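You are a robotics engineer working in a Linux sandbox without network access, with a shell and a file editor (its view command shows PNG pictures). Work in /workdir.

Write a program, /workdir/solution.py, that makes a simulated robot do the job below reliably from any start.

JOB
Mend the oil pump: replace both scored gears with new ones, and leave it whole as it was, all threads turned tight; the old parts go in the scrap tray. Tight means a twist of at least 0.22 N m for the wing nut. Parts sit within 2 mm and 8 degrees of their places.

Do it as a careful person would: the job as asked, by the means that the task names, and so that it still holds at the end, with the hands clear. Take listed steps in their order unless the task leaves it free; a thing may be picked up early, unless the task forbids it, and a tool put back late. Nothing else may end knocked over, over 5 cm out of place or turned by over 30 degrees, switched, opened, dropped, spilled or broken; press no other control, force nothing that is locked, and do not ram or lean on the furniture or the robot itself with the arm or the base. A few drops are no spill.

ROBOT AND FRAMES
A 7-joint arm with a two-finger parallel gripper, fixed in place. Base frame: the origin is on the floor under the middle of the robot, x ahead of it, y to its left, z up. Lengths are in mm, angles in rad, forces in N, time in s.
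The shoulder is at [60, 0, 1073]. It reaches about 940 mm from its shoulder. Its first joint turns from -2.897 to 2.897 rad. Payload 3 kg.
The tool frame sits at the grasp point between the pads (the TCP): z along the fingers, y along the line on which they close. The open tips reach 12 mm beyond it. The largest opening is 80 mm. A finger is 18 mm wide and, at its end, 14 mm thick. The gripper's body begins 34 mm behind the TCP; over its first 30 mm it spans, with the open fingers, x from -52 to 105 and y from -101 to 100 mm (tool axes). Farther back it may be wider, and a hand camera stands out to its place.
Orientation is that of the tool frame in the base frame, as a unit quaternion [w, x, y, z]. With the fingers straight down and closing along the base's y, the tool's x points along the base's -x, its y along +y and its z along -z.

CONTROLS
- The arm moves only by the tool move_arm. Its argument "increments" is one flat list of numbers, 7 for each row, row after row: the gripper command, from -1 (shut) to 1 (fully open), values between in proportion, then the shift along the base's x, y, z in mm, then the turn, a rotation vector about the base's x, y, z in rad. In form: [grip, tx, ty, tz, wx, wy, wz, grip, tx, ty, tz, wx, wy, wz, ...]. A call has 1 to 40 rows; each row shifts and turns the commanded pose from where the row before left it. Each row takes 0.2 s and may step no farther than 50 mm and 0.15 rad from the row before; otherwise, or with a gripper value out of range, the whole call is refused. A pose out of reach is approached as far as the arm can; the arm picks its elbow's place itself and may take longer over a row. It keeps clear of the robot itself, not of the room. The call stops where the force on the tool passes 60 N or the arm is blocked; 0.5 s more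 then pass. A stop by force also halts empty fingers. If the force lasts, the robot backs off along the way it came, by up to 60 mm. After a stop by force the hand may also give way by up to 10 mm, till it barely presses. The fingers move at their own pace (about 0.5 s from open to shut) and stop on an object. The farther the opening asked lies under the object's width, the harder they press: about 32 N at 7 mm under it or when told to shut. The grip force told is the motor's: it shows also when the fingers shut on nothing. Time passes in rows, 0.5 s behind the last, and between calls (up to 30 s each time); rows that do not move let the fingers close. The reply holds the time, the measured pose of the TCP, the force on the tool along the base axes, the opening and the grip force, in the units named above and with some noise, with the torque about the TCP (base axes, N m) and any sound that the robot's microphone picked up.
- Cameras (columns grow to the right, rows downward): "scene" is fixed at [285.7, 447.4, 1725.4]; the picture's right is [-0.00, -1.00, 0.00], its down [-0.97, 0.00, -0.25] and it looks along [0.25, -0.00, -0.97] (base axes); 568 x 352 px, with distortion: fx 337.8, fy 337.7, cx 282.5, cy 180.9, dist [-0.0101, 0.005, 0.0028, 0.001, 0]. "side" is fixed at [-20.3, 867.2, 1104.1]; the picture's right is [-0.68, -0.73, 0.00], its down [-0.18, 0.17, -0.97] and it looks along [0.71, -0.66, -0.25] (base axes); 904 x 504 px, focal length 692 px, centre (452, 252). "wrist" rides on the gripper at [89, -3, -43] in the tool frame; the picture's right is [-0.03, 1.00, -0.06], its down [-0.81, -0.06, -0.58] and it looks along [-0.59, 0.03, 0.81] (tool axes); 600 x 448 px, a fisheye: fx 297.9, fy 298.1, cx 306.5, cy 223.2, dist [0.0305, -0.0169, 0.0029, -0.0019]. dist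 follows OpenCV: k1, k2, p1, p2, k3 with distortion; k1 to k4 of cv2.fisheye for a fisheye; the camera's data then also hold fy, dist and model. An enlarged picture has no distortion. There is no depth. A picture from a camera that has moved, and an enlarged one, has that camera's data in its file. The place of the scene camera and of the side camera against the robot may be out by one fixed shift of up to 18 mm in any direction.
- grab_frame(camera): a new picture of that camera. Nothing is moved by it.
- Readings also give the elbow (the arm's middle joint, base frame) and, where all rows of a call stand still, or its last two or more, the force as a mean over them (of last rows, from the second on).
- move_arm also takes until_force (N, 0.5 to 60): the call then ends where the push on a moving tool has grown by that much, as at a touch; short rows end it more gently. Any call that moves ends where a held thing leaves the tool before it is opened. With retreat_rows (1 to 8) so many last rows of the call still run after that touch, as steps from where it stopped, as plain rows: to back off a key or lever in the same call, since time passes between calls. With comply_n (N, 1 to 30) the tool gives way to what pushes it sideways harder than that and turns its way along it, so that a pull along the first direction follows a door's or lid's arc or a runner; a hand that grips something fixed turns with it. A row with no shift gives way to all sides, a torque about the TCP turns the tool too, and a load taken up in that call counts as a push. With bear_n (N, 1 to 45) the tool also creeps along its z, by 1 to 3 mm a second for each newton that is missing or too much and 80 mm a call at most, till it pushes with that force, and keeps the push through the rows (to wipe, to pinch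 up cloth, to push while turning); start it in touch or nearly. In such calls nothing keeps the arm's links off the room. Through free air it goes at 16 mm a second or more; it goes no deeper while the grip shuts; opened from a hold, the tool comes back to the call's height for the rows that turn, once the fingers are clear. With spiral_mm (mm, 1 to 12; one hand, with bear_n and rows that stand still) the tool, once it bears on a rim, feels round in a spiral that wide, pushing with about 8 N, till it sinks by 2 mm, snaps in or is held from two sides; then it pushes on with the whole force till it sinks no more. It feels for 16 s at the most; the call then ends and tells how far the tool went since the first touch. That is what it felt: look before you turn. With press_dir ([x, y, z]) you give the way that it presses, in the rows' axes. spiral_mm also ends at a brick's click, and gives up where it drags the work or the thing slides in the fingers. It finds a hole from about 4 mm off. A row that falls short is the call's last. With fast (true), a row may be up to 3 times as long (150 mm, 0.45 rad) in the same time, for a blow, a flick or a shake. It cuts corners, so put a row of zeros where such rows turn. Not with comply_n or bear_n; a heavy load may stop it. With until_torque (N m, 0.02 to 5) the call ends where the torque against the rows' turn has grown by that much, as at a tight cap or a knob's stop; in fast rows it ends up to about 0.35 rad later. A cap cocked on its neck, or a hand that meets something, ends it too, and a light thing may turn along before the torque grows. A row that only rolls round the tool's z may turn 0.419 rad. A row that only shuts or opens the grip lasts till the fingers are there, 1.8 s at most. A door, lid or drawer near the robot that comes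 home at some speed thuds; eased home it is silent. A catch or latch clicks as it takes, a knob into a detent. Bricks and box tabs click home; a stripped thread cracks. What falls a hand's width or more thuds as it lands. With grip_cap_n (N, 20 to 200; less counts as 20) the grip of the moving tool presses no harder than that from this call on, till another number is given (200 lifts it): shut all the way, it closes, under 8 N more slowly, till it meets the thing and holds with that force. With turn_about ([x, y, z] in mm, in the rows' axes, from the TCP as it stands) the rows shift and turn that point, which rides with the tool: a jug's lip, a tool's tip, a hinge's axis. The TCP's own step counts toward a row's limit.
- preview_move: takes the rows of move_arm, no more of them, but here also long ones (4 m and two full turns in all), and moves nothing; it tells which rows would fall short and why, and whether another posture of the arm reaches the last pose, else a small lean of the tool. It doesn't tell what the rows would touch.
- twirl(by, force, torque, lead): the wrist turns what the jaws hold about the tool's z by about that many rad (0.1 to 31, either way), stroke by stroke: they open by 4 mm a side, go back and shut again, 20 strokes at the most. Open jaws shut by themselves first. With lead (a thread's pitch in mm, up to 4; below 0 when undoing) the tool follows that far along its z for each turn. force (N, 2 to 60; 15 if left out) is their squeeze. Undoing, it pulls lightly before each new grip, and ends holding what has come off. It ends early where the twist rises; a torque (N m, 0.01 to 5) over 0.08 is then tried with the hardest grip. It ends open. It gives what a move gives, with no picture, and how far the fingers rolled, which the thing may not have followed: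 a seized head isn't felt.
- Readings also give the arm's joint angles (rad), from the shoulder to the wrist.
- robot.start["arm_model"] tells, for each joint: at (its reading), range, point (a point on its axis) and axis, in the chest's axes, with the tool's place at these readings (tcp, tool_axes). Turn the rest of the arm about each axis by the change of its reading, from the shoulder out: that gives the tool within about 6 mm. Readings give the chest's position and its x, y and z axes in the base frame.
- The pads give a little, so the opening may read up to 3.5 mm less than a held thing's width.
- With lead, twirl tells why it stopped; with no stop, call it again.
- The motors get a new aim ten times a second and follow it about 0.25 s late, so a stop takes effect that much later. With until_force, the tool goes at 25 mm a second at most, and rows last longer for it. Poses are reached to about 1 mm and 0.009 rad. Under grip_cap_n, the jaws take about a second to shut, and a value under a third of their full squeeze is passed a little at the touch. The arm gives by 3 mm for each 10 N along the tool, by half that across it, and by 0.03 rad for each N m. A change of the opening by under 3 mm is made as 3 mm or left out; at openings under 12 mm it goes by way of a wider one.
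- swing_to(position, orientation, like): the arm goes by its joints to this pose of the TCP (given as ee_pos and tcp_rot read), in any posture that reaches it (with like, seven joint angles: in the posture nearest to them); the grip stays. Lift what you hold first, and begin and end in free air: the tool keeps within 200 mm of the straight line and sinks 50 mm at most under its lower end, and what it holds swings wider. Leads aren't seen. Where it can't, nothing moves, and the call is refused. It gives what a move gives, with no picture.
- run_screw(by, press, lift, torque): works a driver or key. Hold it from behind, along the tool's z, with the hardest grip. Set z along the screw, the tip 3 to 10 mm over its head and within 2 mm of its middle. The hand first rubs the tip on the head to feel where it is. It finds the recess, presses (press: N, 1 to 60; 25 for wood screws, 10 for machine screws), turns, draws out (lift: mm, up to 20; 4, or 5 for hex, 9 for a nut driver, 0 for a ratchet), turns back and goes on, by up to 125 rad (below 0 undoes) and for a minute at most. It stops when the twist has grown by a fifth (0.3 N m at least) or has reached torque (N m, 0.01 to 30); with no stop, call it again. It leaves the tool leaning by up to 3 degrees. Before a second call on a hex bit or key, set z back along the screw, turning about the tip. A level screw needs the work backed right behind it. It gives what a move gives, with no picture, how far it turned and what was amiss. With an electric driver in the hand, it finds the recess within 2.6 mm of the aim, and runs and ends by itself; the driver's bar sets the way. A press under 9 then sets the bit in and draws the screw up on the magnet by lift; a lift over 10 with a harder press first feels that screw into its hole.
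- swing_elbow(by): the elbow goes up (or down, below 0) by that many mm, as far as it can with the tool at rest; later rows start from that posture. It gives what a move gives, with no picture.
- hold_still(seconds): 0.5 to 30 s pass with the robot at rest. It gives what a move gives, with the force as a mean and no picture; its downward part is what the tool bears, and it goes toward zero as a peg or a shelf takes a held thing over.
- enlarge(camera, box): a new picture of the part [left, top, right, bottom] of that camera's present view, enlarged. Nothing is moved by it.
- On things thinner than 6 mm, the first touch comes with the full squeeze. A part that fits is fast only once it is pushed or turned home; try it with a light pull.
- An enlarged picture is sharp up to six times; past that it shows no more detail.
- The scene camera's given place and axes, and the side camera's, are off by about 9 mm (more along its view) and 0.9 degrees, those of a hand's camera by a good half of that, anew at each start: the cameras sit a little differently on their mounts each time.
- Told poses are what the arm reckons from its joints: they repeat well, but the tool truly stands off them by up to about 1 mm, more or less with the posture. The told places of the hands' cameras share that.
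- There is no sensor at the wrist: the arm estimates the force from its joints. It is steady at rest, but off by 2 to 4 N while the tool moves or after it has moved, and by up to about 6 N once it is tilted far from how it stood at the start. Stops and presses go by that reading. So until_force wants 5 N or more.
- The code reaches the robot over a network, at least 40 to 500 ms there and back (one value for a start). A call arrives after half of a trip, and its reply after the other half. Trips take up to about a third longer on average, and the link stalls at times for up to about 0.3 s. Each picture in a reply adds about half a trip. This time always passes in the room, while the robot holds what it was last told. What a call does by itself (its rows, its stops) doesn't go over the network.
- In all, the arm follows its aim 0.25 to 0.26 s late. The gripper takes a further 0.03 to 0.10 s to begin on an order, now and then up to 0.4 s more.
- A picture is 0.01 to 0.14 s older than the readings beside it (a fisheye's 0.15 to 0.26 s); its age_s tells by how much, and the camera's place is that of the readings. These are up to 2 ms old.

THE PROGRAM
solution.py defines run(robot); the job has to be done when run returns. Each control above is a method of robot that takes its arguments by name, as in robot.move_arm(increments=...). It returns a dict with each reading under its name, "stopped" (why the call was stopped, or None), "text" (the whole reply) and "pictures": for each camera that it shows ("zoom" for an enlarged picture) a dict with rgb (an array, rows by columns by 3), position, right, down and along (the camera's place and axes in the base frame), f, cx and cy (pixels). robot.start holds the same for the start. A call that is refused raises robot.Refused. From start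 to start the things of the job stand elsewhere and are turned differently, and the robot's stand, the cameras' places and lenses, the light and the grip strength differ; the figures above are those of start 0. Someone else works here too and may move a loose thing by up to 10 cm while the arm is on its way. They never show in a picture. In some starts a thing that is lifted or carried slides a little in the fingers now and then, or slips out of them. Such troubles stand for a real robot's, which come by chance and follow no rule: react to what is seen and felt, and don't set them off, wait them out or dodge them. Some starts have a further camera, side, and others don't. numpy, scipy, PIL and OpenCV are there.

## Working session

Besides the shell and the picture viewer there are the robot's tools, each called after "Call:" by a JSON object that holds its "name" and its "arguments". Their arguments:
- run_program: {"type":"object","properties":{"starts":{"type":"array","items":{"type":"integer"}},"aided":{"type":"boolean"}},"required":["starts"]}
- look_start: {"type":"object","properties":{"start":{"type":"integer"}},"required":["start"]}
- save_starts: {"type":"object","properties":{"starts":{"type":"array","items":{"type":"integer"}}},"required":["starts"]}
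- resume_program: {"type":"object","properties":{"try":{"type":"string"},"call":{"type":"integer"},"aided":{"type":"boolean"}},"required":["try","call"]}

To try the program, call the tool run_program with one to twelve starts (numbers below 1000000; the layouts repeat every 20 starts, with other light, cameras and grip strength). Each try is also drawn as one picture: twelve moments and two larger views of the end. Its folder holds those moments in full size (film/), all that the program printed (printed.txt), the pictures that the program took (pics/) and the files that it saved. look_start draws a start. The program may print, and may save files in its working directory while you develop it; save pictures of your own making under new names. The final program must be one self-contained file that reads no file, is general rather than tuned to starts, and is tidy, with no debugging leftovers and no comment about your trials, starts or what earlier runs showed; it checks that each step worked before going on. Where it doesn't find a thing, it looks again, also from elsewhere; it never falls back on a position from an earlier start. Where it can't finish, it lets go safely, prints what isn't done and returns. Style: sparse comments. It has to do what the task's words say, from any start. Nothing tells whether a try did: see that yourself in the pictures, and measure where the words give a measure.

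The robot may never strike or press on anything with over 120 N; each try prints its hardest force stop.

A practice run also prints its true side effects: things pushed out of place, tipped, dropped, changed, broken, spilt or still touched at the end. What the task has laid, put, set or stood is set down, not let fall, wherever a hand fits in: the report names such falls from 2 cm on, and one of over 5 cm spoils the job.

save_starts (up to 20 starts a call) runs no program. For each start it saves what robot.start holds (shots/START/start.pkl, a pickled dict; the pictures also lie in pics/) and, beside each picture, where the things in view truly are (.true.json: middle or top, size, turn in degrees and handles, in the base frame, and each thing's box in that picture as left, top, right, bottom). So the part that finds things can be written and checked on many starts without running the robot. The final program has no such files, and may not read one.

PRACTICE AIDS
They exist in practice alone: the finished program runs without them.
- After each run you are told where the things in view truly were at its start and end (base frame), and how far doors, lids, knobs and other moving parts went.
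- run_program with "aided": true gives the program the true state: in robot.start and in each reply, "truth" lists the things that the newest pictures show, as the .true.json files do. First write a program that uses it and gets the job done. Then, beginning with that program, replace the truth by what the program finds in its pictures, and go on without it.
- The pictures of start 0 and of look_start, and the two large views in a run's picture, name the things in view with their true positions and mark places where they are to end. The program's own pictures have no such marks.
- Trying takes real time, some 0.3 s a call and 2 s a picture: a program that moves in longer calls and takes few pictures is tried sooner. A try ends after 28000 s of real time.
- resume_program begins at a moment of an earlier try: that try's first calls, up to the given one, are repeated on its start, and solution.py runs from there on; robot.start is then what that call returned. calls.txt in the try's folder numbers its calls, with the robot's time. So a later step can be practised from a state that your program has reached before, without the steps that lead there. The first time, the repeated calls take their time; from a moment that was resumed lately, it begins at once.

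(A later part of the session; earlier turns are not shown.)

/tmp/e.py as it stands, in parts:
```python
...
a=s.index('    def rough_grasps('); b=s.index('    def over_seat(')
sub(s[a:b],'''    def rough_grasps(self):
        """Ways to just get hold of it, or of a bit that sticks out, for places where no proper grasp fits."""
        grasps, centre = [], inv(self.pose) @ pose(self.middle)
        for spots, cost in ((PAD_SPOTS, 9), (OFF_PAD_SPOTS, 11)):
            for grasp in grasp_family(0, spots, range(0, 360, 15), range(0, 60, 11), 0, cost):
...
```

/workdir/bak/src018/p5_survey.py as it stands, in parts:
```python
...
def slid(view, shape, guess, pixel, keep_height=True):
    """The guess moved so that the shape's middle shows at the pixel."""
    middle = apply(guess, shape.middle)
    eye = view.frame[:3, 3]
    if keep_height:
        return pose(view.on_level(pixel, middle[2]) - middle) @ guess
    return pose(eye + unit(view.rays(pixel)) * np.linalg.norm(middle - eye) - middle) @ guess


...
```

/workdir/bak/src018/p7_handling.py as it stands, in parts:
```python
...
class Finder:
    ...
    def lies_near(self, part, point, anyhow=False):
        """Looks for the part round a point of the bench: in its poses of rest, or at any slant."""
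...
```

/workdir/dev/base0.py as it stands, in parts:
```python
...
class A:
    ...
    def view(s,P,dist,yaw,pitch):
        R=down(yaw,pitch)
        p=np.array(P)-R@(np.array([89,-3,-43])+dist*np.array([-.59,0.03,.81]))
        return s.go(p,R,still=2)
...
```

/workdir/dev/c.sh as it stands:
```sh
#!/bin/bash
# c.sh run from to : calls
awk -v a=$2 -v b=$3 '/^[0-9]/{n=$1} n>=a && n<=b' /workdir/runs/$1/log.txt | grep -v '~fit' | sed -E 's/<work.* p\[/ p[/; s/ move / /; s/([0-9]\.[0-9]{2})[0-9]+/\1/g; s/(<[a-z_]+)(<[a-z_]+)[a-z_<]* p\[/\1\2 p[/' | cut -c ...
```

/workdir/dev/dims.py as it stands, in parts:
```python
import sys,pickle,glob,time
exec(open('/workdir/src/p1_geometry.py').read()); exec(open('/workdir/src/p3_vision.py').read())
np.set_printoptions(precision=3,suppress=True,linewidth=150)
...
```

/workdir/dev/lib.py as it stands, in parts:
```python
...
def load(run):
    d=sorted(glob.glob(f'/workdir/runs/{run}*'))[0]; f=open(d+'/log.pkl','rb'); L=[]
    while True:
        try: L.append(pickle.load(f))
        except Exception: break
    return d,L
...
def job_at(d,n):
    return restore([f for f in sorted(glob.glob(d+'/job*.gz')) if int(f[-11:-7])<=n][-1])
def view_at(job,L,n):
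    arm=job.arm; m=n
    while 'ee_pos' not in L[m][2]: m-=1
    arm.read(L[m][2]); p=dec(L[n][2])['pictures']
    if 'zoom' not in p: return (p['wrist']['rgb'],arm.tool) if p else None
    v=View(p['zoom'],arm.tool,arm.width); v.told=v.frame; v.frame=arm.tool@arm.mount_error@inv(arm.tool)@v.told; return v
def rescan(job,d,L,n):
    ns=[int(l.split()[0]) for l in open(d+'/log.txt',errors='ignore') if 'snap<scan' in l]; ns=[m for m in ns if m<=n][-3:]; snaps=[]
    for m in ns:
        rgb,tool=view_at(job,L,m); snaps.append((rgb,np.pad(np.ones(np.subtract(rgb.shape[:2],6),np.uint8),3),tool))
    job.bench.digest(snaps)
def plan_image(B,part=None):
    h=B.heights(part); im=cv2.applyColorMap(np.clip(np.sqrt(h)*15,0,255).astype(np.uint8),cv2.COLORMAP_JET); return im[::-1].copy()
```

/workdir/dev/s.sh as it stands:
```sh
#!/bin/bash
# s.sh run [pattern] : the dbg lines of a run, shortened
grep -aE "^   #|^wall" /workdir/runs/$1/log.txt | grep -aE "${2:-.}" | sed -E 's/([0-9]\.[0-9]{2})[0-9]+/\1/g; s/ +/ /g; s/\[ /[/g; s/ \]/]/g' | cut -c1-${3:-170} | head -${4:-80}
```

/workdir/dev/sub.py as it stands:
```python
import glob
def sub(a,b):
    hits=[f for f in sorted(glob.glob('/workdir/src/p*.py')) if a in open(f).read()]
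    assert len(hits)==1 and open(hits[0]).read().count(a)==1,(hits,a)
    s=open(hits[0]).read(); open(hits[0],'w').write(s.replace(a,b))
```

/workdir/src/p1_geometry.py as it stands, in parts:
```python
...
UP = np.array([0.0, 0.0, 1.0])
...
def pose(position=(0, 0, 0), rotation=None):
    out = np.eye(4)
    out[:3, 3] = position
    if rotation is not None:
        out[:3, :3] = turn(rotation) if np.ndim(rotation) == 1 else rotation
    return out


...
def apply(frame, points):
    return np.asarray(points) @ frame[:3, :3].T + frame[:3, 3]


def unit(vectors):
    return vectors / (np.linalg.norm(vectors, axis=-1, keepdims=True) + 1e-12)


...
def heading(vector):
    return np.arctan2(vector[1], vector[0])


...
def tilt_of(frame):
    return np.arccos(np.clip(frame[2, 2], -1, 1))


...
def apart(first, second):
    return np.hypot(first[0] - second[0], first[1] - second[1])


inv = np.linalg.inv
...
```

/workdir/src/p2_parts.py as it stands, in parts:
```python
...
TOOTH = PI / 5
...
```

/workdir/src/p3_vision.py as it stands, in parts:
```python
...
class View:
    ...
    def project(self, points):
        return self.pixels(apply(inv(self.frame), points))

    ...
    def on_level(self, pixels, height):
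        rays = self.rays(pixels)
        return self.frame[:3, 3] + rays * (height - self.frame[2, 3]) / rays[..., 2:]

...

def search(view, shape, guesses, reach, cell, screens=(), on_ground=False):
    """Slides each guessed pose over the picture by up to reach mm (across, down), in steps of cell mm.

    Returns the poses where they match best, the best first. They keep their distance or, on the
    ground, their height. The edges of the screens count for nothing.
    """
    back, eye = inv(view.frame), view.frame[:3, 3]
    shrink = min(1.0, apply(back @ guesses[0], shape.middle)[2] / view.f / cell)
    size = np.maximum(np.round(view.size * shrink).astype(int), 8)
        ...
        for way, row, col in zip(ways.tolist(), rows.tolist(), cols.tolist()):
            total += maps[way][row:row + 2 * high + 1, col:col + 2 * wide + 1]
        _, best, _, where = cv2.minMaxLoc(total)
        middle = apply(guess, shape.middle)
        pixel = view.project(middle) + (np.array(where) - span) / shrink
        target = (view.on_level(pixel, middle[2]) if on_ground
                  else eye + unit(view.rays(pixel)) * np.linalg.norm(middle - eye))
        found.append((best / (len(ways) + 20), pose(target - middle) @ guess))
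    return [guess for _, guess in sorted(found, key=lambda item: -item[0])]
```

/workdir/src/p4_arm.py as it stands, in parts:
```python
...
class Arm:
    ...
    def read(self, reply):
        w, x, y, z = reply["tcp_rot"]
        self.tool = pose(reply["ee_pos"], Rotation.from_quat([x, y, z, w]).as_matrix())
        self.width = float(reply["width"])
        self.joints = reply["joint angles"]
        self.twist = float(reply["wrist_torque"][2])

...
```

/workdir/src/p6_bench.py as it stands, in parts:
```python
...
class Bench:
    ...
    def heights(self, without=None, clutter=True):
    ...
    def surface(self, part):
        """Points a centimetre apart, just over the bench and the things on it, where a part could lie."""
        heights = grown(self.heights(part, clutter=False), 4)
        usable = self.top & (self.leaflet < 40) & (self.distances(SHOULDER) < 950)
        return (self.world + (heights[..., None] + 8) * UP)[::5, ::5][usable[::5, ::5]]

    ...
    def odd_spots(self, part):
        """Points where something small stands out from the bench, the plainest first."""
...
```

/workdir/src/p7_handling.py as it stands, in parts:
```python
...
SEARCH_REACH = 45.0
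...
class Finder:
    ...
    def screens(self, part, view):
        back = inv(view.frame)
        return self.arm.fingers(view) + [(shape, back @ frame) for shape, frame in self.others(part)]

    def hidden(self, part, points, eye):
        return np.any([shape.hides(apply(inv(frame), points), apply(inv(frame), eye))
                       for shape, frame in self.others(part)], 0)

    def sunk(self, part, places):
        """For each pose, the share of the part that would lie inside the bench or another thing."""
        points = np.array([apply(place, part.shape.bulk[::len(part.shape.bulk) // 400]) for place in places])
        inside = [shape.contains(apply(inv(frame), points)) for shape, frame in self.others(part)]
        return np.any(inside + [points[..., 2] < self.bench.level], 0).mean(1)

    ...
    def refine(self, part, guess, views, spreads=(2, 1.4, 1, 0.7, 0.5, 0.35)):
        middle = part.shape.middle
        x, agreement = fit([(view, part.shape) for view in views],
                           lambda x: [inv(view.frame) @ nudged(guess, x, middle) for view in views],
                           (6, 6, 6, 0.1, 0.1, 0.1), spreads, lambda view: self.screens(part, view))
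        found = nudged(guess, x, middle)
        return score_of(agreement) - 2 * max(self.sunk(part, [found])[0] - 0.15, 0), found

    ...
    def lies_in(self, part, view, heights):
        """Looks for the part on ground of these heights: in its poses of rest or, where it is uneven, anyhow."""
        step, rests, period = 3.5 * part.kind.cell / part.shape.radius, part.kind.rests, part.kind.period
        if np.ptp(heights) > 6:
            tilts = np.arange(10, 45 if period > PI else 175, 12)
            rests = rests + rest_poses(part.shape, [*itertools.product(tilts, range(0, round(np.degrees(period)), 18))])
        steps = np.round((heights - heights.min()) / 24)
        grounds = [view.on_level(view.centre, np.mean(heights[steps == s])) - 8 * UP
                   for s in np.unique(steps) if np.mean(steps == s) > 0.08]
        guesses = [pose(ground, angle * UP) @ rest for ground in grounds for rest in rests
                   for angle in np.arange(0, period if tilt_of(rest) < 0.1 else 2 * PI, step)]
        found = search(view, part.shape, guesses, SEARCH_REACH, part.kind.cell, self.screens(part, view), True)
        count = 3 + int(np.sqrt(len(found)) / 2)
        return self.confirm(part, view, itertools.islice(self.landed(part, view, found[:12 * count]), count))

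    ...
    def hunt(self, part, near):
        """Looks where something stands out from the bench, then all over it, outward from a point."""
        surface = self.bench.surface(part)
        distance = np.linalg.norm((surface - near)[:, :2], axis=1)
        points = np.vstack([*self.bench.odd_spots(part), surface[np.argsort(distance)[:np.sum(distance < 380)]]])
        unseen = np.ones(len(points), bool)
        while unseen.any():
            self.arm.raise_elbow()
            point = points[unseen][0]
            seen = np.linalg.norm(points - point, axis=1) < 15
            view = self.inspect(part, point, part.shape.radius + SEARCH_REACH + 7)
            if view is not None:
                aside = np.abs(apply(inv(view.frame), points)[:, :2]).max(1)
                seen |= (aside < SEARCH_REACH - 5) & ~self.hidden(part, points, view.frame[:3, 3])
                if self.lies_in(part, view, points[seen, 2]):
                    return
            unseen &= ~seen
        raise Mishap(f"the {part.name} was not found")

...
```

View /workdir/runs/023_start112/film.png

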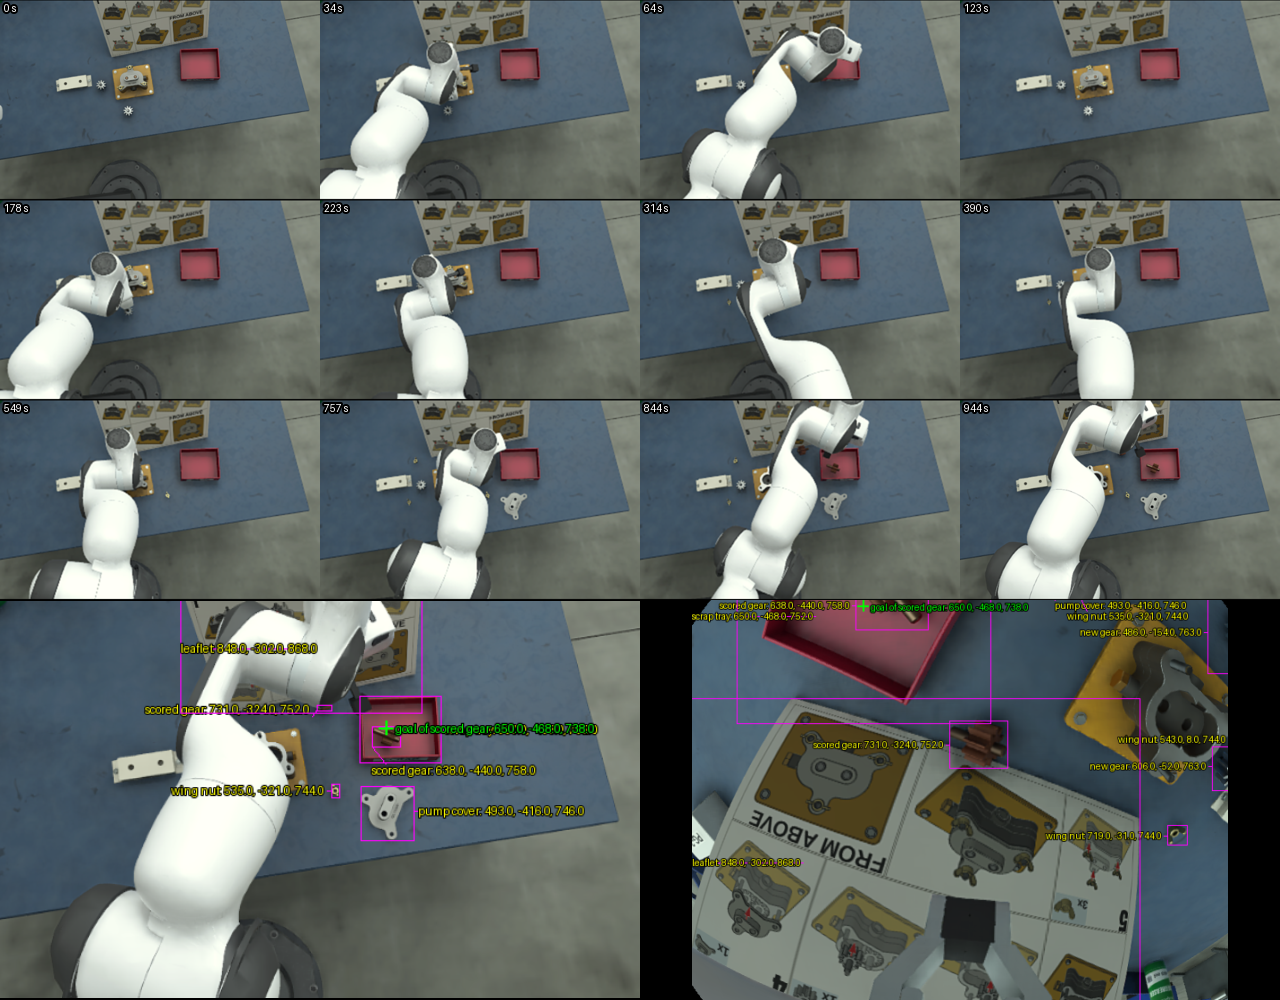

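```bash
cd /workdir && cat dev/lib.py && ls runs/023_start112 && dev/s.sh 023_start112 '' 170 400 | tail -22
```

```text
import glob,pickle,sys,time
exec(''.join(open(f).read() for f in sorted(glob.glob('/workdir/src/p*.py'))))
np.set_printoptions(precision=2,suppress=True,linewidth=170)
def dbg(*a): print('#',*a)
def load(run):
    d=sorted(glob.glob(f'/workdir/runs/{run}*'))[0]; f=open(d+'/log.pkl','rb'); L=[]
    while True:
        try: L.append(pickle.load(f))
        except Exception: break
    return d,L
def dec(r):
    r=dict(r); r['pictures']={c:{**p,'rgb':cv2.imdecode(p['rgb'],1)} for c,p in r['pictures'].items()}; return r
def overlay(view,items,zoom=1,spread=0.5,screens=[]):
    im=cv2.resize(view.rgb[:,:,::-1],None,fx=zoom,fy=zoom,interpolation=cv2.INTER_AREA).copy()
    items=[(s,inv(view.frame)@f) for s,f in items]
    for i,(s,f) in enumerate(items):
        S=Sight(view,s,f,items[:i]+items[i+1:]+screens,spread)
        for p,a in zip(view.pixels(apply(f,S.points)),S.agreement(f)):
            cv2.circle(im,tuple(np.round(((p+.5)*zoom-.5)*8).astype(int).tolist()),6,(0,255,0) if a>.5 else (0,0,255),-1,cv2.LINE_AA,3)
    return im
def grid(ims,cols,out='/workdir/v/a.png'):
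    ims=list(ims)
    while len(ims)%cols: ims.append(np.zeros_like(ims[0]))
    cv2.imwrite(out,np.vstack([np.hstack(ims[i:i+cols]) for i in range(0,len(ims),cols)]))
def restore(path, robot=None):
    import gzip
    class U(pickle.Unpickler):
        def persistent_load(s, p): return robot if p[0] == 'rec' else None if p[0] == 'none' else globals()[p[1]]
    return U(gzip.open(path)).load()
def job_at(d,n):
    return restore([f for f in sorted(glob.glob(d+'/job*.gz')) if int(f[-11:-7])<=n][-1])
def view_at(job,L,n):
    arm=job.arm; m=n
    while 'ee_pos' not in L[m][2]: m-=1
    arm.read(L[m][2]); p=dec(L[n][2])['pictures']
    if 'zoom' not in p: return (p['wrist']['rgb'],arm.tool) if p else None
    v=View(p['zoom'],arm.tool,arm.width); v.told=v.frame; v.frame=arm.tool@arm.mount_error@inv(arm.tool)@v.told; return v
def rescan(job,d,L,n):
    ns=[int(l.split()[0]) for l in open(d+'/log.txt',errors='ignore') if 'snap<scan' in l]; ns=[m for m in ns if m<=n][-3:]; snaps=[]
    for m in ns:
        rgb,tool=view_at(job,L,m); snaps.append((rgb,np.pad(np.ones(np.subtract(rgb.shape[:2],6),np.uint8),3),tool))
    job.bench.digest(snaps)
def plan_image(B,part=None):
    h=B.heights(part); im=cv2.applyColorMap(np.clip(np.sqrt(h)*15,0,255).astype(np.uint8),cv2.COLORMAP_JET); return im[::-1].copy()
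calls.txt
film
film.png
job0000.pkl.gz
job0024.pkl.gz
job0060.pkl.gz
job0137.pkl.gz
job0164.pkl.gz
job0224.pkl.gz
job0254.pkl.gz
job0344.pkl.gz
job0374.pkl.gz
job0389.pkl.gz
job0439.pkl.gz
job0457.pkl.gz
log.pkl
log.txt
pics
printed.txt
solution.py
 # spot scored gear 0.3 [463.83 502.93 750.12] 124.7 [0.02]
 # spot scored gear 0.26 [730.56 -511.02 758.16] 49.3 [0.]
 # spot scored gear 0.63 [730.78 -323.47 753.07] 118.3 [0.]
 # colour 0.77
 # confirm scored gear 0.68 [121.99 108.38 33.14] 118.6 160.7 [0.]
 # MISHAP the scored gear cannot be gripped where it is 
 # tray [648.71 -468.06 733.22] (132.42, 161.63) -4.88
 # spot scored gear 0.74 [730.62 -323.43 752.53] 118.6 [0.]
 # colour 0.84
 # confirm scored gear 0.67 [121.74 108.89 32.49] 117.8 160.1 [0.]
 # MISHAP the scored gear cannot be gripped where it is 
 # tray [648.63 -468.03 733.22] (132.00, 161.30) -4.64
 # spot scored gear 0.74 [730.75 -323.25 752.62] 118.6 [0.]
 # colour 0.84
 # confirm scored gear 0.73 [121.79 108.32 33.19] 118.5 160.5 [0.]
 # MISHAP the scored gear cannot be gripped where it is 
 # tray [648.98 -468.02 733.22] (132.16, 161.50) -4.88
 # spot scored gear 0.74 [730.76 -323.84 752.87] 118.6 [0.]
 # colour 0.84
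 # confirm scored gear 0.72 [122. 107.76 33.97] 118.5 160.6 [0.]
 # MISHAP the scored gear cannot be gripped where it is 
wall 923 cpu 183
```

```bash
cd /workdir && python3 dev/sum.py 023; for s in 117 119; do echo == $s; dev/s.sh 023_start$s 'STEP' 100 8; done
```

```text
== 023_start108 ['wall 5795 cpu 2405'] he 1.5 twist | ins n0.4 | med 0.23 0.72 0.69
     149:_dropping<travel<carry<set_dow ['heard: thud']
     150:MISHAP the wing nut slipped out of the fingers
     154:spot wing nut 0.2
     163:spot wing nut 0.35
     166:spot wing nut 0.15
     169:spot wing nut 0.35
     370:MISHAP the wing nut slipped out of the fingers
     429:in hand scored gear 0.63 [-0.11 0. 0.15] [ 0.04 0.26 -0.01]
     463:MISHAP the scored gear slipped out of the fingers
     468:spot scored gear 0.14
     478:spot scored gear 0.24
     481:spot scored gear 0.23
     484:spot scored gear 0.32
     487:spot scored gear 0.38
     492:spot scored gear 0.12
     496:spot scored gear 0.56
     518:MISHAP the new gear slipped out of the fingers
     521:spot new gear 0.13
     524:spot new gear 0.2
     533:spot new gear 0.24
     536:spot new gear 0.31
     539:spot new gear 0.31
     542:spot new gear 0.3
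     561:MISHAP the new gear slipped out of the fingers
     564:spot new gear 0.22
== 023_start109 ['wall 1896 cpu 200'] he 0.4 twist 0.66/0.85 0.65/0.77 0.61/0.86 | ins n0.5 n0.8 c-0.3 w0.7 w0.9 w0.6 | med 0.75 0.77 0.78
     374:MISHAP the wing nut slipped out of the fingers
     378:spot wing nut 0.2
     381:spot wing nut 0.18
     390:spot wing nut 0.37
     393:spot wing nut 0.32
     421:MISHAP the cover slipped out of the fingers
     424:spot cover 0.12
     513:MISHAP the scored gear slipped out of the fingers
     518:spot scored gear 0.18
     527:spot scored gear 0.26
     530:spot scored gear 0.32
     533:spot scored gear 0.37
     536:spot scored gear 0.2
     539:spot scored gear 0.38
     564:MISHAP the new gear slipped out of the fingers
     567:spot new gear 0.12
     671:_dropping<travel<carry<insert< ['heard: thud']
     672:MISHAP the new gear slipped out of the fingers
     675:spot new gear 0.11
     698:in hand new gear 0.78 [-6.74 -4.43 -0.71] [ 6.1 -4.82 -1.55]
     750:MISHAP the new gear slipped out of the fingers
     754:spot new gear 0.22
     837:_dropping<travel<carry<insert< ['heard: thud']
     838:MISHAP the cover slipped out of the fingers
     841:spot cover 0.11
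== 023_start112 ['wall 923 cpu 183'] he 0.4 twist | ins | med 0.61 0.70 0.69
     34:spot new gear 0.33
     43:spot new gear 0.29
     46:spot new gear 0.35
     50:spot new gear 0.23
     54:spot new gear 0.29
     138:_dropping<travel<carry<set_dow ['heard: thud']
     139:MISHAP the wing nut slipped out of the fingers
     143:spot wing nut 0.21
     152:spot wing nut 0.48
     155:confirm wing nut 0.31
     158:spot wing nut 0.24
     225:_dropping<travel<carry<set_dow ['heard: thud']
     226:MISHAP the wing nut slipped out of the fingers
     230:spot wing nut 0.12
     242:confirm wing nut 0.31
     245:spot wing nut 0.54
     248:confirm wing nut 0.33
     363:in hand cover 0.64 [-0.13 -0.09 -0.44] [ 0.05 -0.42 0.21]
     390:_dropping<travel<hover<find_tr ['heard: thud']
     391:MISHAP the scored gear slipped out of the fingers
     396:spot scored gear 0.1
     405:spot scored gear 0.34
     458:_dropping<travel<hover<find_tr ['heard: thud']
     459:MISHAP the scored gear slipped out of the fingers
     464:spot scored gear 0.1
== 023_start117 ['wall 3443 cpu 1081'] he 0.0 twist 0.67/1.06 0.74/1.06 0.79/1.40 | ins n0.6 n1.0 c0.3 w-1.0 w-0.8 | med 0.27 0.79 0.77
     35:spot new gear 0.28
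     38:spot new gear 0.42
     47:spot new gear 0.29
     50:spot new gear 0.41
     53:spot new gear 0.18
     56:spot new gear 0.2
     59:spot new gear 0.34
     62:spot new gear 0.33
     65:spot new gear 0.35
     68:spot new gear 0.34
     71:spot new gear 0.18
     74:spot new gear 0.47
     77:spot new gear 0.18
     81:spot new gear 0.19
     84:spot new gear 0.23
     87:spot new gear 0.24
     90:spot new gear 0.25
     93:spot new gear 0.31
     96:spot new gear 0.2
     99:spot new gear 0.21
     102:spot new gear 0.23
     105:spot new gear 0.2
     108:spot new gear 0.21
     111:spot new gear 0.28
     114:spot new gear 0.26
== 023_start118 ['wall 1797 cpu 215'] he 0.5 twist 0.70/0.79 0.73/0.96 0.65/0.80 | ins n1.3 n1.1 c0.3 w0.5 w6.5 w6.0 w0.5 w0.8 | med 0.75 0.79 0.75
     34:spot new gear 0.29
     37:spot new gear 0.24
     40:spot new gear 0.27
     49:spot new gear 0.3
     52:spot new gear 0.34
     55:spot new gear 0.28
     395:_dropping<travel<carry<set_dow ['heard: thud']
     396:MISHAP the cover slipped out of the fingers
     399:spot cover 0.2
     408:spot cover 0.52
     429:MISHAP the scored gear slipped out of the fingers
     434:spot scored gear 0.14
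     451:MISHAP the scored gear is no longer where it was
     456:spot scored gear 0.21
     466:spot scored gear 0.28
     469:spot scored gear 0.35
     472:spot scored gear 0.3
     475:spot scored gear 0.27
     492:_dropping<travel<hover<find_tr ['heard: thud']
     493:MISHAP the scored gear slipped out of the fingers
     498:spot scored gear 0.13
     508:spot scored gear 0.21
     511:spot scored gear 0.29
     514:spot scored gear 0.27
     530:in hand scored gear 0.78 [-2.57 -1.74 -0.31] [-10.07 -17.12 -3.88]
== 023_start119 ['wall 3823 cpu 1208'] he 0.3 twist 0.60/0.86 0.69/0.97 0.58/0.75 | ins n0.1 n1.0 c-1.1 w-2.1 w-2.6 w-2.1 | med 0.24 0.73 0.72
     33:spot new gear 0.15
     37:spot new gear 0.34
     40:spot new gear 0.37
     43:spot new gear 0.2
     46:spot new gear 0.28
     49:spot new gear 0.23
     52:spot new gear 0.22
     55:spot new gear 0.22
     58:spot new gear 0.31
     61:spot new gear 0.31
     64:spot new gear 0.16
     67:spot new gear 0.17
     70:spot new gear 0.2
     74:spot new gear 0.2
     77:spot new gear 0.15
     80:spot new gear 0.26
     83:spot new gear 0.23
     86:spot new gear 0.26
     89:spot new gear 0.25
     92:spot new gear 0.2
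     95:spot new gear 0.18
     98:spot new gear 0.28
     101:spot new gear 0.21
     104:spot new gear 0.25
     107:spot new gear 0.21
== 117
 # STEP find the pump 0
 # STEP find the new gears 25
 # STEP take off wing nut 1 522
 # STEP take off wing nut 2 603
 # STEP take off wing nut 3 700
 # STEP take off the cover 793
 # STEP put scored gear 1 in the scrap tray 822
 # STEP put scored gear 2 in the scrap tray 856
== 119
 # STEP find the pump 0
 # STEP find the new gears 23
 # STEP take off wing nut 1 624
 # STEP take off wing nut 2 730
 # STEP take off wing nut 3 812
 # STEP take off the cover 892
 # STEP put scored gear 1 in the scrap tray 964
 # STEP put scored gear 2 in the scrap tray 998
```

```bash
cd /workdir && for d in runs/022_* runs/017_*; do echo -n "$(basename $d) "; grep -a 'STEP take off wing nut 1' $d/log.txt | awk '{printf "%s\n",$NF}'; done | paste - - - - ; for s in 117 119; do echo == $s; grep -a -n -E 'confirm new|MISHAP' runs/023_start$s/log.txt | head -6 | cut -c1-150;  dev/s.sh 023_start$s '' 120 20; done
```

```text
022_start100 46	022_start103 49	022_start106 89	022_start108 41
022_start109 42	022_start110 57	022_start112 56	022_start114 46
022_start116 316	022_start117 422	022_start118 58	022_start119 613
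017_start202 41	017_start203 41	017_start204 41	017_start206 45
017_start207 43	017_start208 42	017_start210 43	017_start212 44
017_start214 41	017_start216 43	017_start217 42	017_start218 40
== 117
135:   # confirm new gear 0.78 [-141.4  -105.52    0.6 ] 0.1 70.9 [0.]
3886:   # confirm new gear 0.73 [-323.32  127.41    0.45] 0.1 52.3 [0.]
4411:   # MISHAP the scored gear slipped out of the fingers 
4647:   # confirm new gear 0.79 [-141.06 -105.86    1.05] 0.1 106.9 [0.]
4690:   # confirm new gear 0.75 [-17.89   0.15  28.13] 0.1 72.3 [0.07]
4705:   # confirm new gear 0.71 [-322.45  127.14    0.52] 0.1 88.5 [0.]
 # STEP find the pump 0
 # height error 0.21 0.01
 # RESULT [535.64 511.67 740.67] -41.63 1.01
 # STEP find the new gears 25
 # tray [738.03 345.25 740.67] (129.71, 158.59) 41.45
 # tray [735.76 345.49 740.67] (129.98, 159.01) 41.24
 # spot new gear 0.28 [859.87 362.38 767.73] 38.9 [0.]
 # spot new gear 0.42 [793.79 531.13 760.15] 88.7 [0.01]
 # spot new gear 0.75 [359.86 526.78 771.98] 0.2 [0.]
 # colour -0.10
 # confirm new gear 0.78 [-141.4 -105.52 0.6] 0.1 70.9 [0.]
 # spot new gear 0.29 [859.28 362.72 767.99] 39.1 [0.]
 # spot new gear 0.41 [794.88 532.07 759.72] 88.5 [0.01]
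 # spot new gear 0.18 [369.08 846.39 758.11] 94.3 [0.01]
 # spot new gear 0.2 [836.81 355.34 767.33] 140.3 [0.]
 # spot new gear 0.34 [722.69 406.82 759.04] 84.8 [0.03]
 # spot new gear 0.33 [607.95 655.88 765.2] 45.9 [0.]
 # spot new gear 0.35 [544.6 544.99 833.04] 137.2 [0.03]
 # spot new gear 0.34 [555.7 503.07 852.61] 138.4 [0.]
 # spot new gear 0.18 [498.95 475.79 782.11] 47.2 [0.01]
== 119
1220:   # confirm new gear 0.69 [-50.06 151.96   0.47] 0.0 49.0 [0.]
4705:   # confirm new gear 0.68 [-292.22  -66.86    0.56] 0.1 39.6 [0.]
4799:   # MISHAP the wing nut slipped out of the fingers 
5363:   # MISHAP the cover slipped out of the fingers 
5480:   # MISHAP the cover slipped out of the fingers 
5658:   # MISHAP the scored gear slipped out of the fingers 
 # STEP find the pump 0
 # height error 0.30 0.30
 # RESULT [505.73 363.02 736.88] -38.57 0.96
 # STEP find the new gears 23
 # tray [721.46 224.97 736.88] (174.32, 120.68) -26.47
 # tray [720.34 226.22 736.88] (175.72, 119.69) -26.68
 # tray [721.03 227.25 736.88] (180.15, 120.31) -26.68
 # spot new gear 0.15 [228.15 501.47 759.54] 40.3 [0.02]
 # spot new gear 0.34 [602.54 608.65 753.38] 120.0 [0.01]
 # spot new gear 0.37 [685.91 866.61 756.41] 90.3 [0.]
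 # spot new gear 0.2 [838.92 267.87 761.85] 47.1 [0.]
 # spot new gear 0.28 [813.66 235.73 757.96] 125.1 [0.]
 # spot new gear 0.23 [749.18 274.27 763.36] 28.0 [0.]
 # spot new gear 0.22 [585.21 507.78 758.98] 91.0 [0.]
 # spot new gear 0.22 [576.65 503.6 762.04] 38.3 [0.]
 # spot new gear 0.31 [488.88 342.27 836.] 91.0 [0.]
 # spot new gear 0.31 [553.4 496.93 767.07] 167.0 [0.]
 # spot new gear 0.16 [480.38 322.79 770.52] 89.4 [0.01]
 # spot new gear 0.17 [590.57 397.48 765.52] 10.7 [0.]
 # spot new gear 0.2 [506.12 428.04 768.8] 41.9 [0.01]
```

```bash
cd /workdir && cat dev/hunt_test.py; dev/c.sh 023_start119 23 40 150; grep -a -n 'confirm new' runs/022_start116/log.txt runs/022_start106/log.txt | head -8 | cut -c1-150; dev/s.sh 022_start116 '' 120 16
```

```text
# hunt_test.py RUN x y z a b : lies_in on logged views that hold the true point (and some that don't)
exec(open('/workdir/dev/lib.py').read())
d,L=load(sys.argv[1]); P=np.array(sys.argv[2:5],float); a=int(sys.argv[5]); b=int(sys.argv[6]); job=job_at(d,a)
F=job.finder; nut=[n for n in job.nuts if n.over_seat()>3][0]; F.inspect=lambda *a,**k: None
S=job.bench.surface(nut); print(len(S)); keep=nut.pose; k=0
out=[]
def dbg(*a): out.append(a)
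for n in range(a,min(b,len(L))):
    if 'zoom' not in L[n][2]['pictures']: continue
    v=view_at(job,L,n)
    if v.size[0]/v.f<0.4: continue
    seen=(np.abs(apply(inv(v.frame),S)[:,:2]).max(1)<40)&~F.hidden(nut,S,v.frame[:3,3])
    has=np.abs(apply(inv(v.frame),P)[:2]).max()<45 and not F.hidden(nut,P[None],v.frame[:3,3])[0]
    k+=1
    if not seen.any() or not has and k%4: continue
    t=time.process_time(); out.clear(); F.lies_in(nut,v,S[seen,2]); nut.pose=keep; o=out[0]
    print(n,has,o[2],'err %.0f'%np.linalg.norm(o[3]-P),o[4],o[5],'t %.0f'%(time.process_time()-t),flush=True)
23 t46 _dropping<move<feel_height p[505.3,362.4,882.5] F[-0.2,1.6,2.3] Tz0.04 w0.0 q7 -1.52  
   # RESULT [505.73 363.02 736.88] -38.57 0.96
   # STEP find the new gears 23
24 t48 swin raise_elbow<attempt p[505.1,363.1,882.6] F[0.1,1.4,2.2] Tz0.15 w0.0 q7 -1.62 {'by': 300} ['out of reach, approached as far as the arm can:
25 t52 _dropping<travel<hover p[225.9,451.2,1070.1] F[-0.2,-1.7,2.3] Tz0.01 w0.0 q7 0.19  
26 t52 grab picture<snap<scan<find_gears<attempt<work {'camera': 'wrist'} 
27 t56 _dropping<travel<hover p[437.5,283.3,1069.8] F[1.9,1.3,1.7] Tz-0.04 w0.0 q7 -0.31  
28 t56 grab picture<snap<scan<find_gears<attempt<work {'camera': 'wrist'} 
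29 t59 _dropping<travel<hover p[648.3,115.1,1069.9] F[0.2,0.4,1.0] Tz0.03 w0.0 q7 -0.69  
30 t59 grab picture<snap<scan<find_gears<attempt<work {'camera': 'wrist'} 
   # tray [721.46 224.97 736.88] (174.32, 120.68) -26.47
   # tray [720.34 226.22 736.88] (175.72, 119.69) -26.68
   # tray [721.03 227.25 736.88] (180.15, 120.31) -26.68
31 t59 prev reaches<choose<inspect<hunt<find_gears<attempt<work  ['every row is in reach']
32 t66 _dropping<travel<inspect p[231.9,494.1,866.6] F[0.8,1.2,1.0] Tz0.1 w0.0 q7 -0.60  
33 t66 enla enlarged<look<inspect<hunt<find_gears<attempt<work {'camera': 'wrist'} 
   # spot new gear 0.15 [228.15 501.47 759.54] 40.3 [0.02]
34 t69 swin raise_elbow<hunt<find_gears p[231.9,494.2,866.7] F[0.7,1.2,1.0] Tz0.09 w0.0 q7 -0.60 {'by': 300} ['out of reach, approached as far as the 
35 t69 prev reaches<choose<inspect<hunt<find_gears<attempt<work  ['every row is in reach']
36 t73 _dropping<travel<inspect p[567.6,522.5,867.1] F[1.6,0.1,1.9] Tz0.0 w0.0 q7 -0.66  
37 t73 enla enlarged<look<inspect<hunt<find_gears<attempt<work {'camera': 'wrist'} 
   # spot new gear 0.34 [602.54 608.65 753.38] 120.0 [0.01]
38 t73 prev reaches<choose<inspect<hunt<find_gears<attempt<work  ['every row is in reach']
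39 t84 _dropping<travel<inspect p[509.8,666.7,940.0] F[0.0,2.6,2.2] Tz-0.07 w0.0 q7 0.01  
40 t84 enla enlarged<look<inspect<hunt<find_gears<attempt<work {'camera': 'wrist'} 
   # spot new gear 0.37 [685.91 866.61 756.41] 90.3 [0.]
runs/022_start116/log.txt:110:   # confirm new gear 0.73 [-118.75 -101.19    0.5 ] 0.1 -83.1 [0.]
runs/022_start116/log.txt:2379:   # confirm new gear 0.69 [-192.23  136.31    0.94] 0.0 95.8 [0.]
runs/022_start116/log.txt:3336:   # confirm new gear 0.74 [-118.62 -101.07    0.73] 0.1 -83.0 [0.]
runs/022_start116/log.txt:3462:   # confirm new gear 0.71 [-68.97 -73.99  32.33] 117.7 124.4 [0.]
runs/022_start116/log.txt:3500:   # confirm new gear 0.77 [-129.07  -82.41   20.04] 90.0 -3.1 [0.]
runs/022_start116/log.txt:3539:   # confirm new gear 0.76 [-139.47 -127.71    3.39] 40.8 80.4 [0.]
runs/022_start116/log.txt:3580:   # confirm new gear 0.65 [-17.14  -0.14  26.52] 0.2 107.0 [0.07]
runs/022_start116/log.txt:3596:   # confirm new gear 0.72 [-192.04  136.39    0.42] 0.0 95.9 [0.]
 # STEP find the pump 0
 # height error 0.49 0.69
 # RESULT [606.86 -197.12 746.93] -87.10 0.95
 # STEP find the new gears 22
 # tray [649.08 -479.87 746.93] (162.98, 131.45) -73.06
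 # tray [651.16 -482.54 746.93] (166.37, 129.02) -73.06
 # tray [650.18 -481.82 746.93] (169.28, 129.51) -73.06
 # spot new gear 0.28 [761.03 -530.46 771.27] 52.2 [0.]
 # spot new gear 0.7 [500.06 -83.7 775.84] 0.2 [0.]
 # colour -0.00
 # confirm new gear 0.73 [-118.75 -101.19 0.5] 0.1 -83.1 [0.]
 # spot new gear 0.28 [760.83 -530.2 771.43] 52.1 [0.]
 # spot new gear 0.28 [738.3 2.33 768.63] 37.9 [0.03]
 # spot new gear 0.2 [734.09 -523.91 770.1] 42.6 [0.]
 # spot new gear 0.29 [802.93 -437.43 761.96] 105.2 [0.01]
 # spot new gear 0.21 [723.27 -550.92 771.41] 39.2 [0.]
```

```bash
cd /workdir && cat > dev/t1.py <<'E'
exec(open('/workdir/dev/lib.py').read())
d,L=load('023_start119'); job=job_at(d,23); rescan(job,d,L,31)
F=job.finder; B=job.bench; g=job.new[0]; F.inspect=lambda *a,**k: None
odd=B.odd_spots(g); print(np.array(odd))
S=np.vstack([*odd,B.surface(g)])
ims=[]
_l=Finder.landed
def landed(self,part,view,guesses):
    for q in guesses[:5]:
        sight=unit(apply(q,part.shape.middle)-view.frame[:3,3])
        print('  guess',apply(q,part.shape.middle),np.degrees(tilt_of(q)).round(),self.sunk(part,[pose(k*sight)@q for k in range(-16,19,2)]))
    return _l(self,part,view,guesses)
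Finder.landed=landed
for n in (33,37):
    v=view_at(job,L,n)
    seen=(np.abs(apply(inv(v.frame),S)[:,:2]).max(1)<40)&~F.hidden(g,S,v.frame[:3,3])
    print(n,np.unique((S[seen,2]-B.level).round(),return_counts=True))
    F.lies_in(g,v,S[seen,2]); g.pose=None
    ims.append(cv2.resize(v.rgb[:,:,::-1],(360,360)))
p=plan_image(B); p[~B.top[::-1]]//=2; ims.append(p)
cv2.imwrite('v/a.png',np.hstack(ims))
E
python3 dev/t1.py
```

```text
# tray [721.59 224.91 736.88] (174.6075897216797, 120.68876647949219) -26.479798485857703
# tray [720.34 226.22 736.88] (175.7269287109375, 119.69208526611328) -26.68589799605058
# tray [721.13 227.21 736.88] (180.3621826171875, 120.31011962890625) -26.68589799605058
[[232.54 501.61 748.88]
 [571.08 528.35 748.88]
 [585.07 783.25 748.88]
 [834.81 246.38 748.88]
 [787.92 270.99 748.88]
 [736.66 296.52 748.88]]
33 (array([ 8., 12.]), array([83,  1]))
  guess [229.25 499.93 762.57] 41.0 [0.   0.   0.   0.   0.   0.   0.   0.   0.   0.   0.02 0.05 0.07 0.09 0.13 0.17 0.23 0.29]
  guess [236.73 501.45 762.57] 41.0 [0.   0.   0.   0.   0.   0.   0.   0.   0.   0.   0.02 0.05 0.07 0.09 0.13 0.18 0.24 0.29]
  guess [236.96 498.87 762.57] 41.0 [0.   0.   0.   0.   0.   0.   0.   0.   0.   0.   0.02 0.05 0.07 0.1  0.14 0.18 0.24 0.3 ]
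  guess [236.31 497.91 755.75] 119.0 [0.   0.   0.   0.   0.   0.   0.   0.   0.   0.01 0.02 0.04 0.07 0.11 0.17 0.23 0.29 0.35]
  guess [231.8  499.48 756.  ] 90.0 [0.   0.   0.   0.   0.   0.   0.   0.   0.   0.02 0.03 0.05 0.07 0.11 0.15 0.2  0.25 0.31]
# spot new gear 0.16 [267.34 529.12 753.3 ] 121.2 [0.02]
37 (array([ 8., 11., 12., 13., 31., 32., 50., 51.]), array([40,  1,  6,  4,  4,  3,  1,  2]))
  guess [602.63 606.84 756.64] 119.0 [0.   0.   0.   0.   0.   0.   0.   0.   0.   0.   0.01 0.02 0.03 0.05 0.07 0.11 0.16 0.2 ]
  guess [602.62 606.84 756.73] 118.0 [0.   0.   0.   0.   0.   0.   0.   0.   0.   0.   0.01 0.02 0.03 0.04 0.07 0.1  0.16 0.2 ]
  guess [598.9  584.81 779.18] 119.0 [0. 0. 0. 0. 0. 0. 0. 0. 0. 0. 0. 0. 0. 0. 0. 0. 0. 0.]
  guess [598.89 584.81 779.27] 118.0 [0. 0. 0. 0. 0. 0. 0. 0. 0. 0. 0. 0. 0. 0. 0. 0. 0. 0.]
  guess [577.1  596.74 763.87] 58.0 [0.   0.   0.   0.   0.   0.   0.   0.   0.   0.   0.   0.   0.01 0.02 0.03 0.05 0.08 0.11]
# spot new gear 0.34 [602.59 608.68 753.39] 120.0 [0.01]
```

View /workdir/v/a.png

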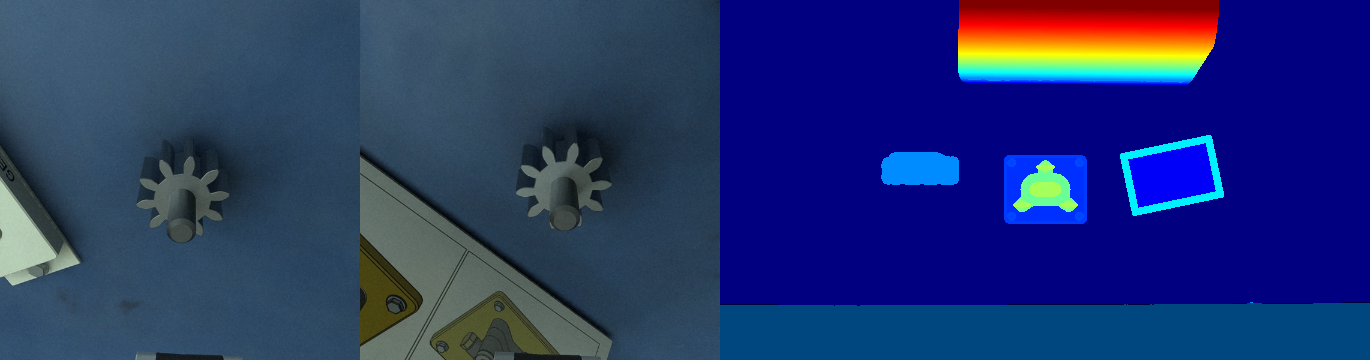

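```bash
cd /workdir && cat > dev/t1.py <<'E'
src=open('/workdir/dev/lib.py').read()
exec(src)
import inspect as _i
code=open('/workdir/src/p3_vision.py').read(); code=code[code.index('def search'):].replace("return [guess for _, guess in sorted(found, key=lambda item: -item[0])]","global FOUND; FOUND=sorted(found, key=lambda item: -item[0]); return [g for _,g in FOUND]")
exec(code)
d,L=load('023_start119'); job=job_at(d,23); rescan(job,d,L,31)
F=job.finder; B=job.bench; g=job.new[0]; F.inspect=lambda *a,**k: None
odd=B.odd_spots(g)
S=np.vstack([*odd,B.surface(g)])
for n in (33,37):
    v=view_at(job,L,n)
    seen=(np.abs(apply(inv(v.frame),S)[:,:2]).max(1)<40)&~F.hidden(g,S,v.frame[:3,3])
    F.lies_in(g,v,S[seen,2]); g.pose=None
    print(len(FOUND))
    for i,(s,q) in enumerate(FOUND):
        if i<3 or tilt_of(q)<.1 and i<400: print(i,round(s,3),apply(q,g.shape.middle),np.degrees(tilt_of(q)).round(),round(F.refine(g,q,[v])[0],2))
print([ (np.degrees(tilt_of(r)),r[:3,3]) for r in g.kind.rests])
E
python3 dev/t1.py; diff <(sed -n '/def lies_in/,/return/p' bak/src017/p7_handling.py) <(sed -n '/def lies_in/,/return/p' src/p7_handling.py) | head -5; grep -n 'def lies_near' -A16 bak/src017/p7_handling.py
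```

```text
# tray [721.59 224.91 736.88] (174.6075897216797, 120.68876647949219) -26.479798485857703
# tray [720.34 226.22 736.88] (175.7269287109375, 119.69208526611328) -26.68589799605058
# tray [721.13 227.21 736.88] (180.3621826171875, 120.31011962890625) -26.68589799605058
# spot new gear 0.16 [267.34 529.12 753.3 ] 121.2 [0.02]
140
0 0.233 [229.25 499.93 762.57] 41.0 0.16
1 0.205 [236.73 501.45 762.57] 41.0 0.1
2 0.193 [236.96 498.87 762.57] 41.0 0.15
36 0.147 [224.58 510.4  766.23] 0.0 0.14
56 0.139 [222.08 510.46 766.23] 0.0 0.12
68 0.134 [242.98 502.62 766.23] 0.0 0.17
79 0.13 [242.45 503.66 766.23] 0.0 0.18
106 0.119 [241.56 503.15 766.23] 0.0 0.11
# spot new gear 0.34 [602.59 608.68 753.39] 120.0 [0.01]
2800
0 0.244 [602.63 606.84 756.64] 119.0 0.35
1 0.24 [602.62 606.84 756.73] 118.0 0.35
2 0.238 [598.9  584.81 779.18] 119.0 0.27
[(np.float64(0.0), array([0., 0., 0.])), (np.float64(41.0), array([-19.23,   0.  ,   3.52])), (np.float64(90.0), array([-29.3 ,   0.  ,  19.08])), (np.float64(119.0), array([-25.63,   0.  ,  33.03]))]
0a1,14
>     def lies_in(self, part, view, heights):
>         """Looks for the part on ground of these heights: in its poses of rest or, where it is uneven, anyhow."""
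>         step, rests, period = 3.5 * part.kind.cell / part.shape.radius, part.kind.rests, part.kind.period
>         if np.ptp(heights) > 6:
169:    def lies_near(self, part, point, anyhow=False):
170-        """Looks for the part round a point of the bench: in its poses of rest, or at any slant."""
171-        levels = self.bench.levels_near(part, point)
172-        view = self.inspect(part, point + (np.mean(levels) + 12) * UP, part.shape.radius + 52)
173-        step, rests = 3.5 * part.kind.cell / part.shape.radius, part.kind.rests
174-        if anyhow:
175-            step, period = 0.2, np.degrees(part.kind.period)
176-            tilts = np.arange(10, 45 if period > 200 else 175, 12)
177-            rests = rests + rest_poses(part.shape, list(itertools.product(tilts, np.arange(0, period - 1, 18))))
178-        guesses = [pose(point + height * UP, angle * UP) @ rest for height in levels for rest in rests
179-                   for angle in (np.arange(0, part.kind.period, step) if tilt_of(rest) < 0.1
180-                                 else np.arange(0, 2 * PI, step))]
181-        return self.confirm(part, view, guesses, 45)
182-
183-    def locate(self, part):
184-        """Finds the part: where it was last known, round about there, or anywhere on the bench."""
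185-        if self.is_at(part, part.pose):
```

```bash
cd /workdir && cat >> dev/t1.py <<'E'
v=view_at(job,L,33); ims=[]
print(v.size,v.f,v.centre,v.frame[:3,3])
for a in np.arange(0,TOOTH,.06):
    q=pose((236,493,B.level),a*UP); s,f=F.refine(g,q,[v]); print(round(a,2),round(s,2),f[:3,3],np.degrees(heading(f[:3,0])).round(1),end=' ')
    search(v,g.shape,[q],45,1.2,F.screens(g,v),True); print(round(FOUND[0][0],3),FOUND[0][1][:3,3],end=' ')
    q=pose(v.on_level(v.centre,B.level+8)-8*UP,a*UP)
    search(v,g.shape,[q],45,1.2,F.screens(g,v),True); print(round(FOUND[0][0],3),FOUND[0][1][:3,3],q[:3,3])
E
python3 dev/t1.py | tail -12
```

```text
[600 600] 669.5 [291.8 443.2] [275.43 417.41 921.24]
0.0 0.66 [235.9  493.13 736.88] 1.0 0.288 [236.   493.   736.88] 0.13 [242.44 503.68 736.88] [211.88 544.9  736.88]
0.06 0.66 [235.9  493.13 736.89] 1.0 0.279 [236.   493.   736.88] 0.116 [222.15 492.1  736.88] [211.88 544.9  736.88]
0.12 0.66 [235.9  493.13 736.89] 1.0 0.205 [234.96 492.41 736.88] 0.123 [237.68 499.62 736.88] [211.88 544.9  736.88]
0.18 0.67 [235.89 493.12 736.88] 1.0 0.193 [235.62 491.24 736.88] 0.144 [237.68 499.62 736.88] [211.88 544.9  736.88]
0.24 0.27 [235.3  493.   736.78] 18.6 0.158 [232.51 489.47 736.88] 0.156 [239.58 504.76 736.88] [211.88 544.9  736.88]
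0.3 0.28 [235.28 493.21 736.04] 19.1 0.17 [237.43 495.38 736.88] 0.125 [236.8  499.12 736.88] [211.88 544.9  736.88]
0.36 0.28 [235.26 493.39 735.92] 19.8 0.165 [235.34 494.18 736.88] 0.128 [236.8  499.12 736.88] [211.88 544.9  736.88]
0.42 0.29 [235.36 492.38 739.16] 21.5 0.195 [234.96 492.41 736.88] 0.136 [222.06 510.48 736.88] [211.88 544.9  736.88]
0.48 0.66 [235.9  493.15 736.9 ] 37.0 0.209 [236.39 494.78 736.88] 0.134 [221.13 509.95 736.88] [211.88 544.9  736.88]
0.54 0.66 [235.9  493.14 736.91] 37.0 0.245 [237.04 493.59 736.88] 0.14 [236.8  499.12 736.88] [211.88 544.9  736.88]
0.6 0.66 [235.89 493.14 736.91] 37.0 0.267 [236.   493.   736.88] 0.14 [235.92 498.62 736.88] [211.88 544.9  736.88]
```

```bash
cd /workdir && cat > /tmp/e.py <<'E'
exec(open('/workdir/dev/sub.py').read())
sub('''    def lies_in(self, part, view, heights):
        """Looks for the part on ground of these heights: in its poses of rest or, where it is uneven, anyhow."""''',
'''    def lies_near(self, part, view, point, heights):
        """Looks for the part on ground of these heights: in its poses of rest or, where it is uneven, anyhow."""''')
sub("view.on_level(view.centre, np.mean(heights[steps == s]))","view.on_level(view.project(point), np.mean(heights[steps == s]))")
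sub('''                aside = np.abs(apply(inv(view.frame), points)[:, :2]).max(1)
                seen |= (aside < SEARCH_REACH - 5) & ~self.hidden(part, points, view.frame[:3, 3])
                if self.lies_in(part, view, points[seen, 2]):''',
'''                eye = view.frame[:3, 3]
                window = (SEARCH_REACH - 5) * view.f / np.linalg.norm(points - eye, axis=1)
                aside = np.abs(view.project(points) - view.project(point)).max(1)
                seen |= (aside < window) & ~self.hidden(part, points, eye)
                if self.lies_near(part, view, point, points[seen, 2]):''')
E
python3 /tmp/e.py
cat > dev/t1.py <<'E'
exec(open('/workdir/dev/lib.py').read())
out=[]
def dbg(*a): out.append(a)
for run in ('023_start119','023_start117','022_start116','022_start106'):
    d,L=load(run); ns=[int(l.split()[0]) for l in open(d+'/log.txt',errors='ignore') if 'look<inspect<hunt<find_gears' in l][:4]
    job=job_at(d,ns[0]); rescan(job,d,L,ns[0])
    F=job.finder; B=job.bench; g=job.new[0]; F.inspect=lambda *a,**k: None
    odd=B.odd_spots(g); S=np.vstack([*odd,B.surface(g)])
    T=[np.array(t['middle']) for t in L[0][2]['truth'] if t['name']=='new gear']
    print(run,'odd dist',[int(min(apart(o,t) for t in T)) for o in odd])
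    for n in ns:
        v=view_at(job,L,n); eye=v.frame[:3,3]; point=v.on_level(v.size/2,B.level+12)
        seen=(np.abs(v.project(S)-v.project(point)).max(1)<40*v.f/np.linalg.norm(S-eye,axis=1))&~F.hidden(g,S,eye)
        out.clear(); t=time.process_time(); F.lies_near(g,v,point,S[seen,2]); g.pose=None
        print('  ',n,'dist',int(min(apart(point,t) for t in T)),out[0][2:5],'t %.0f'%(time.process_time()-t))
E
python3 dev/t1.py
```

```text
Traceback (most recent call last):
  File "/workdir/dev/t1.py", line 9, in <module>
    T=[np.array(t['middle']) for t in L[0][2]['truth'] if t['name']=='new gear']
                ~^^^^^^^^^^
KeyError: 'middle'
```

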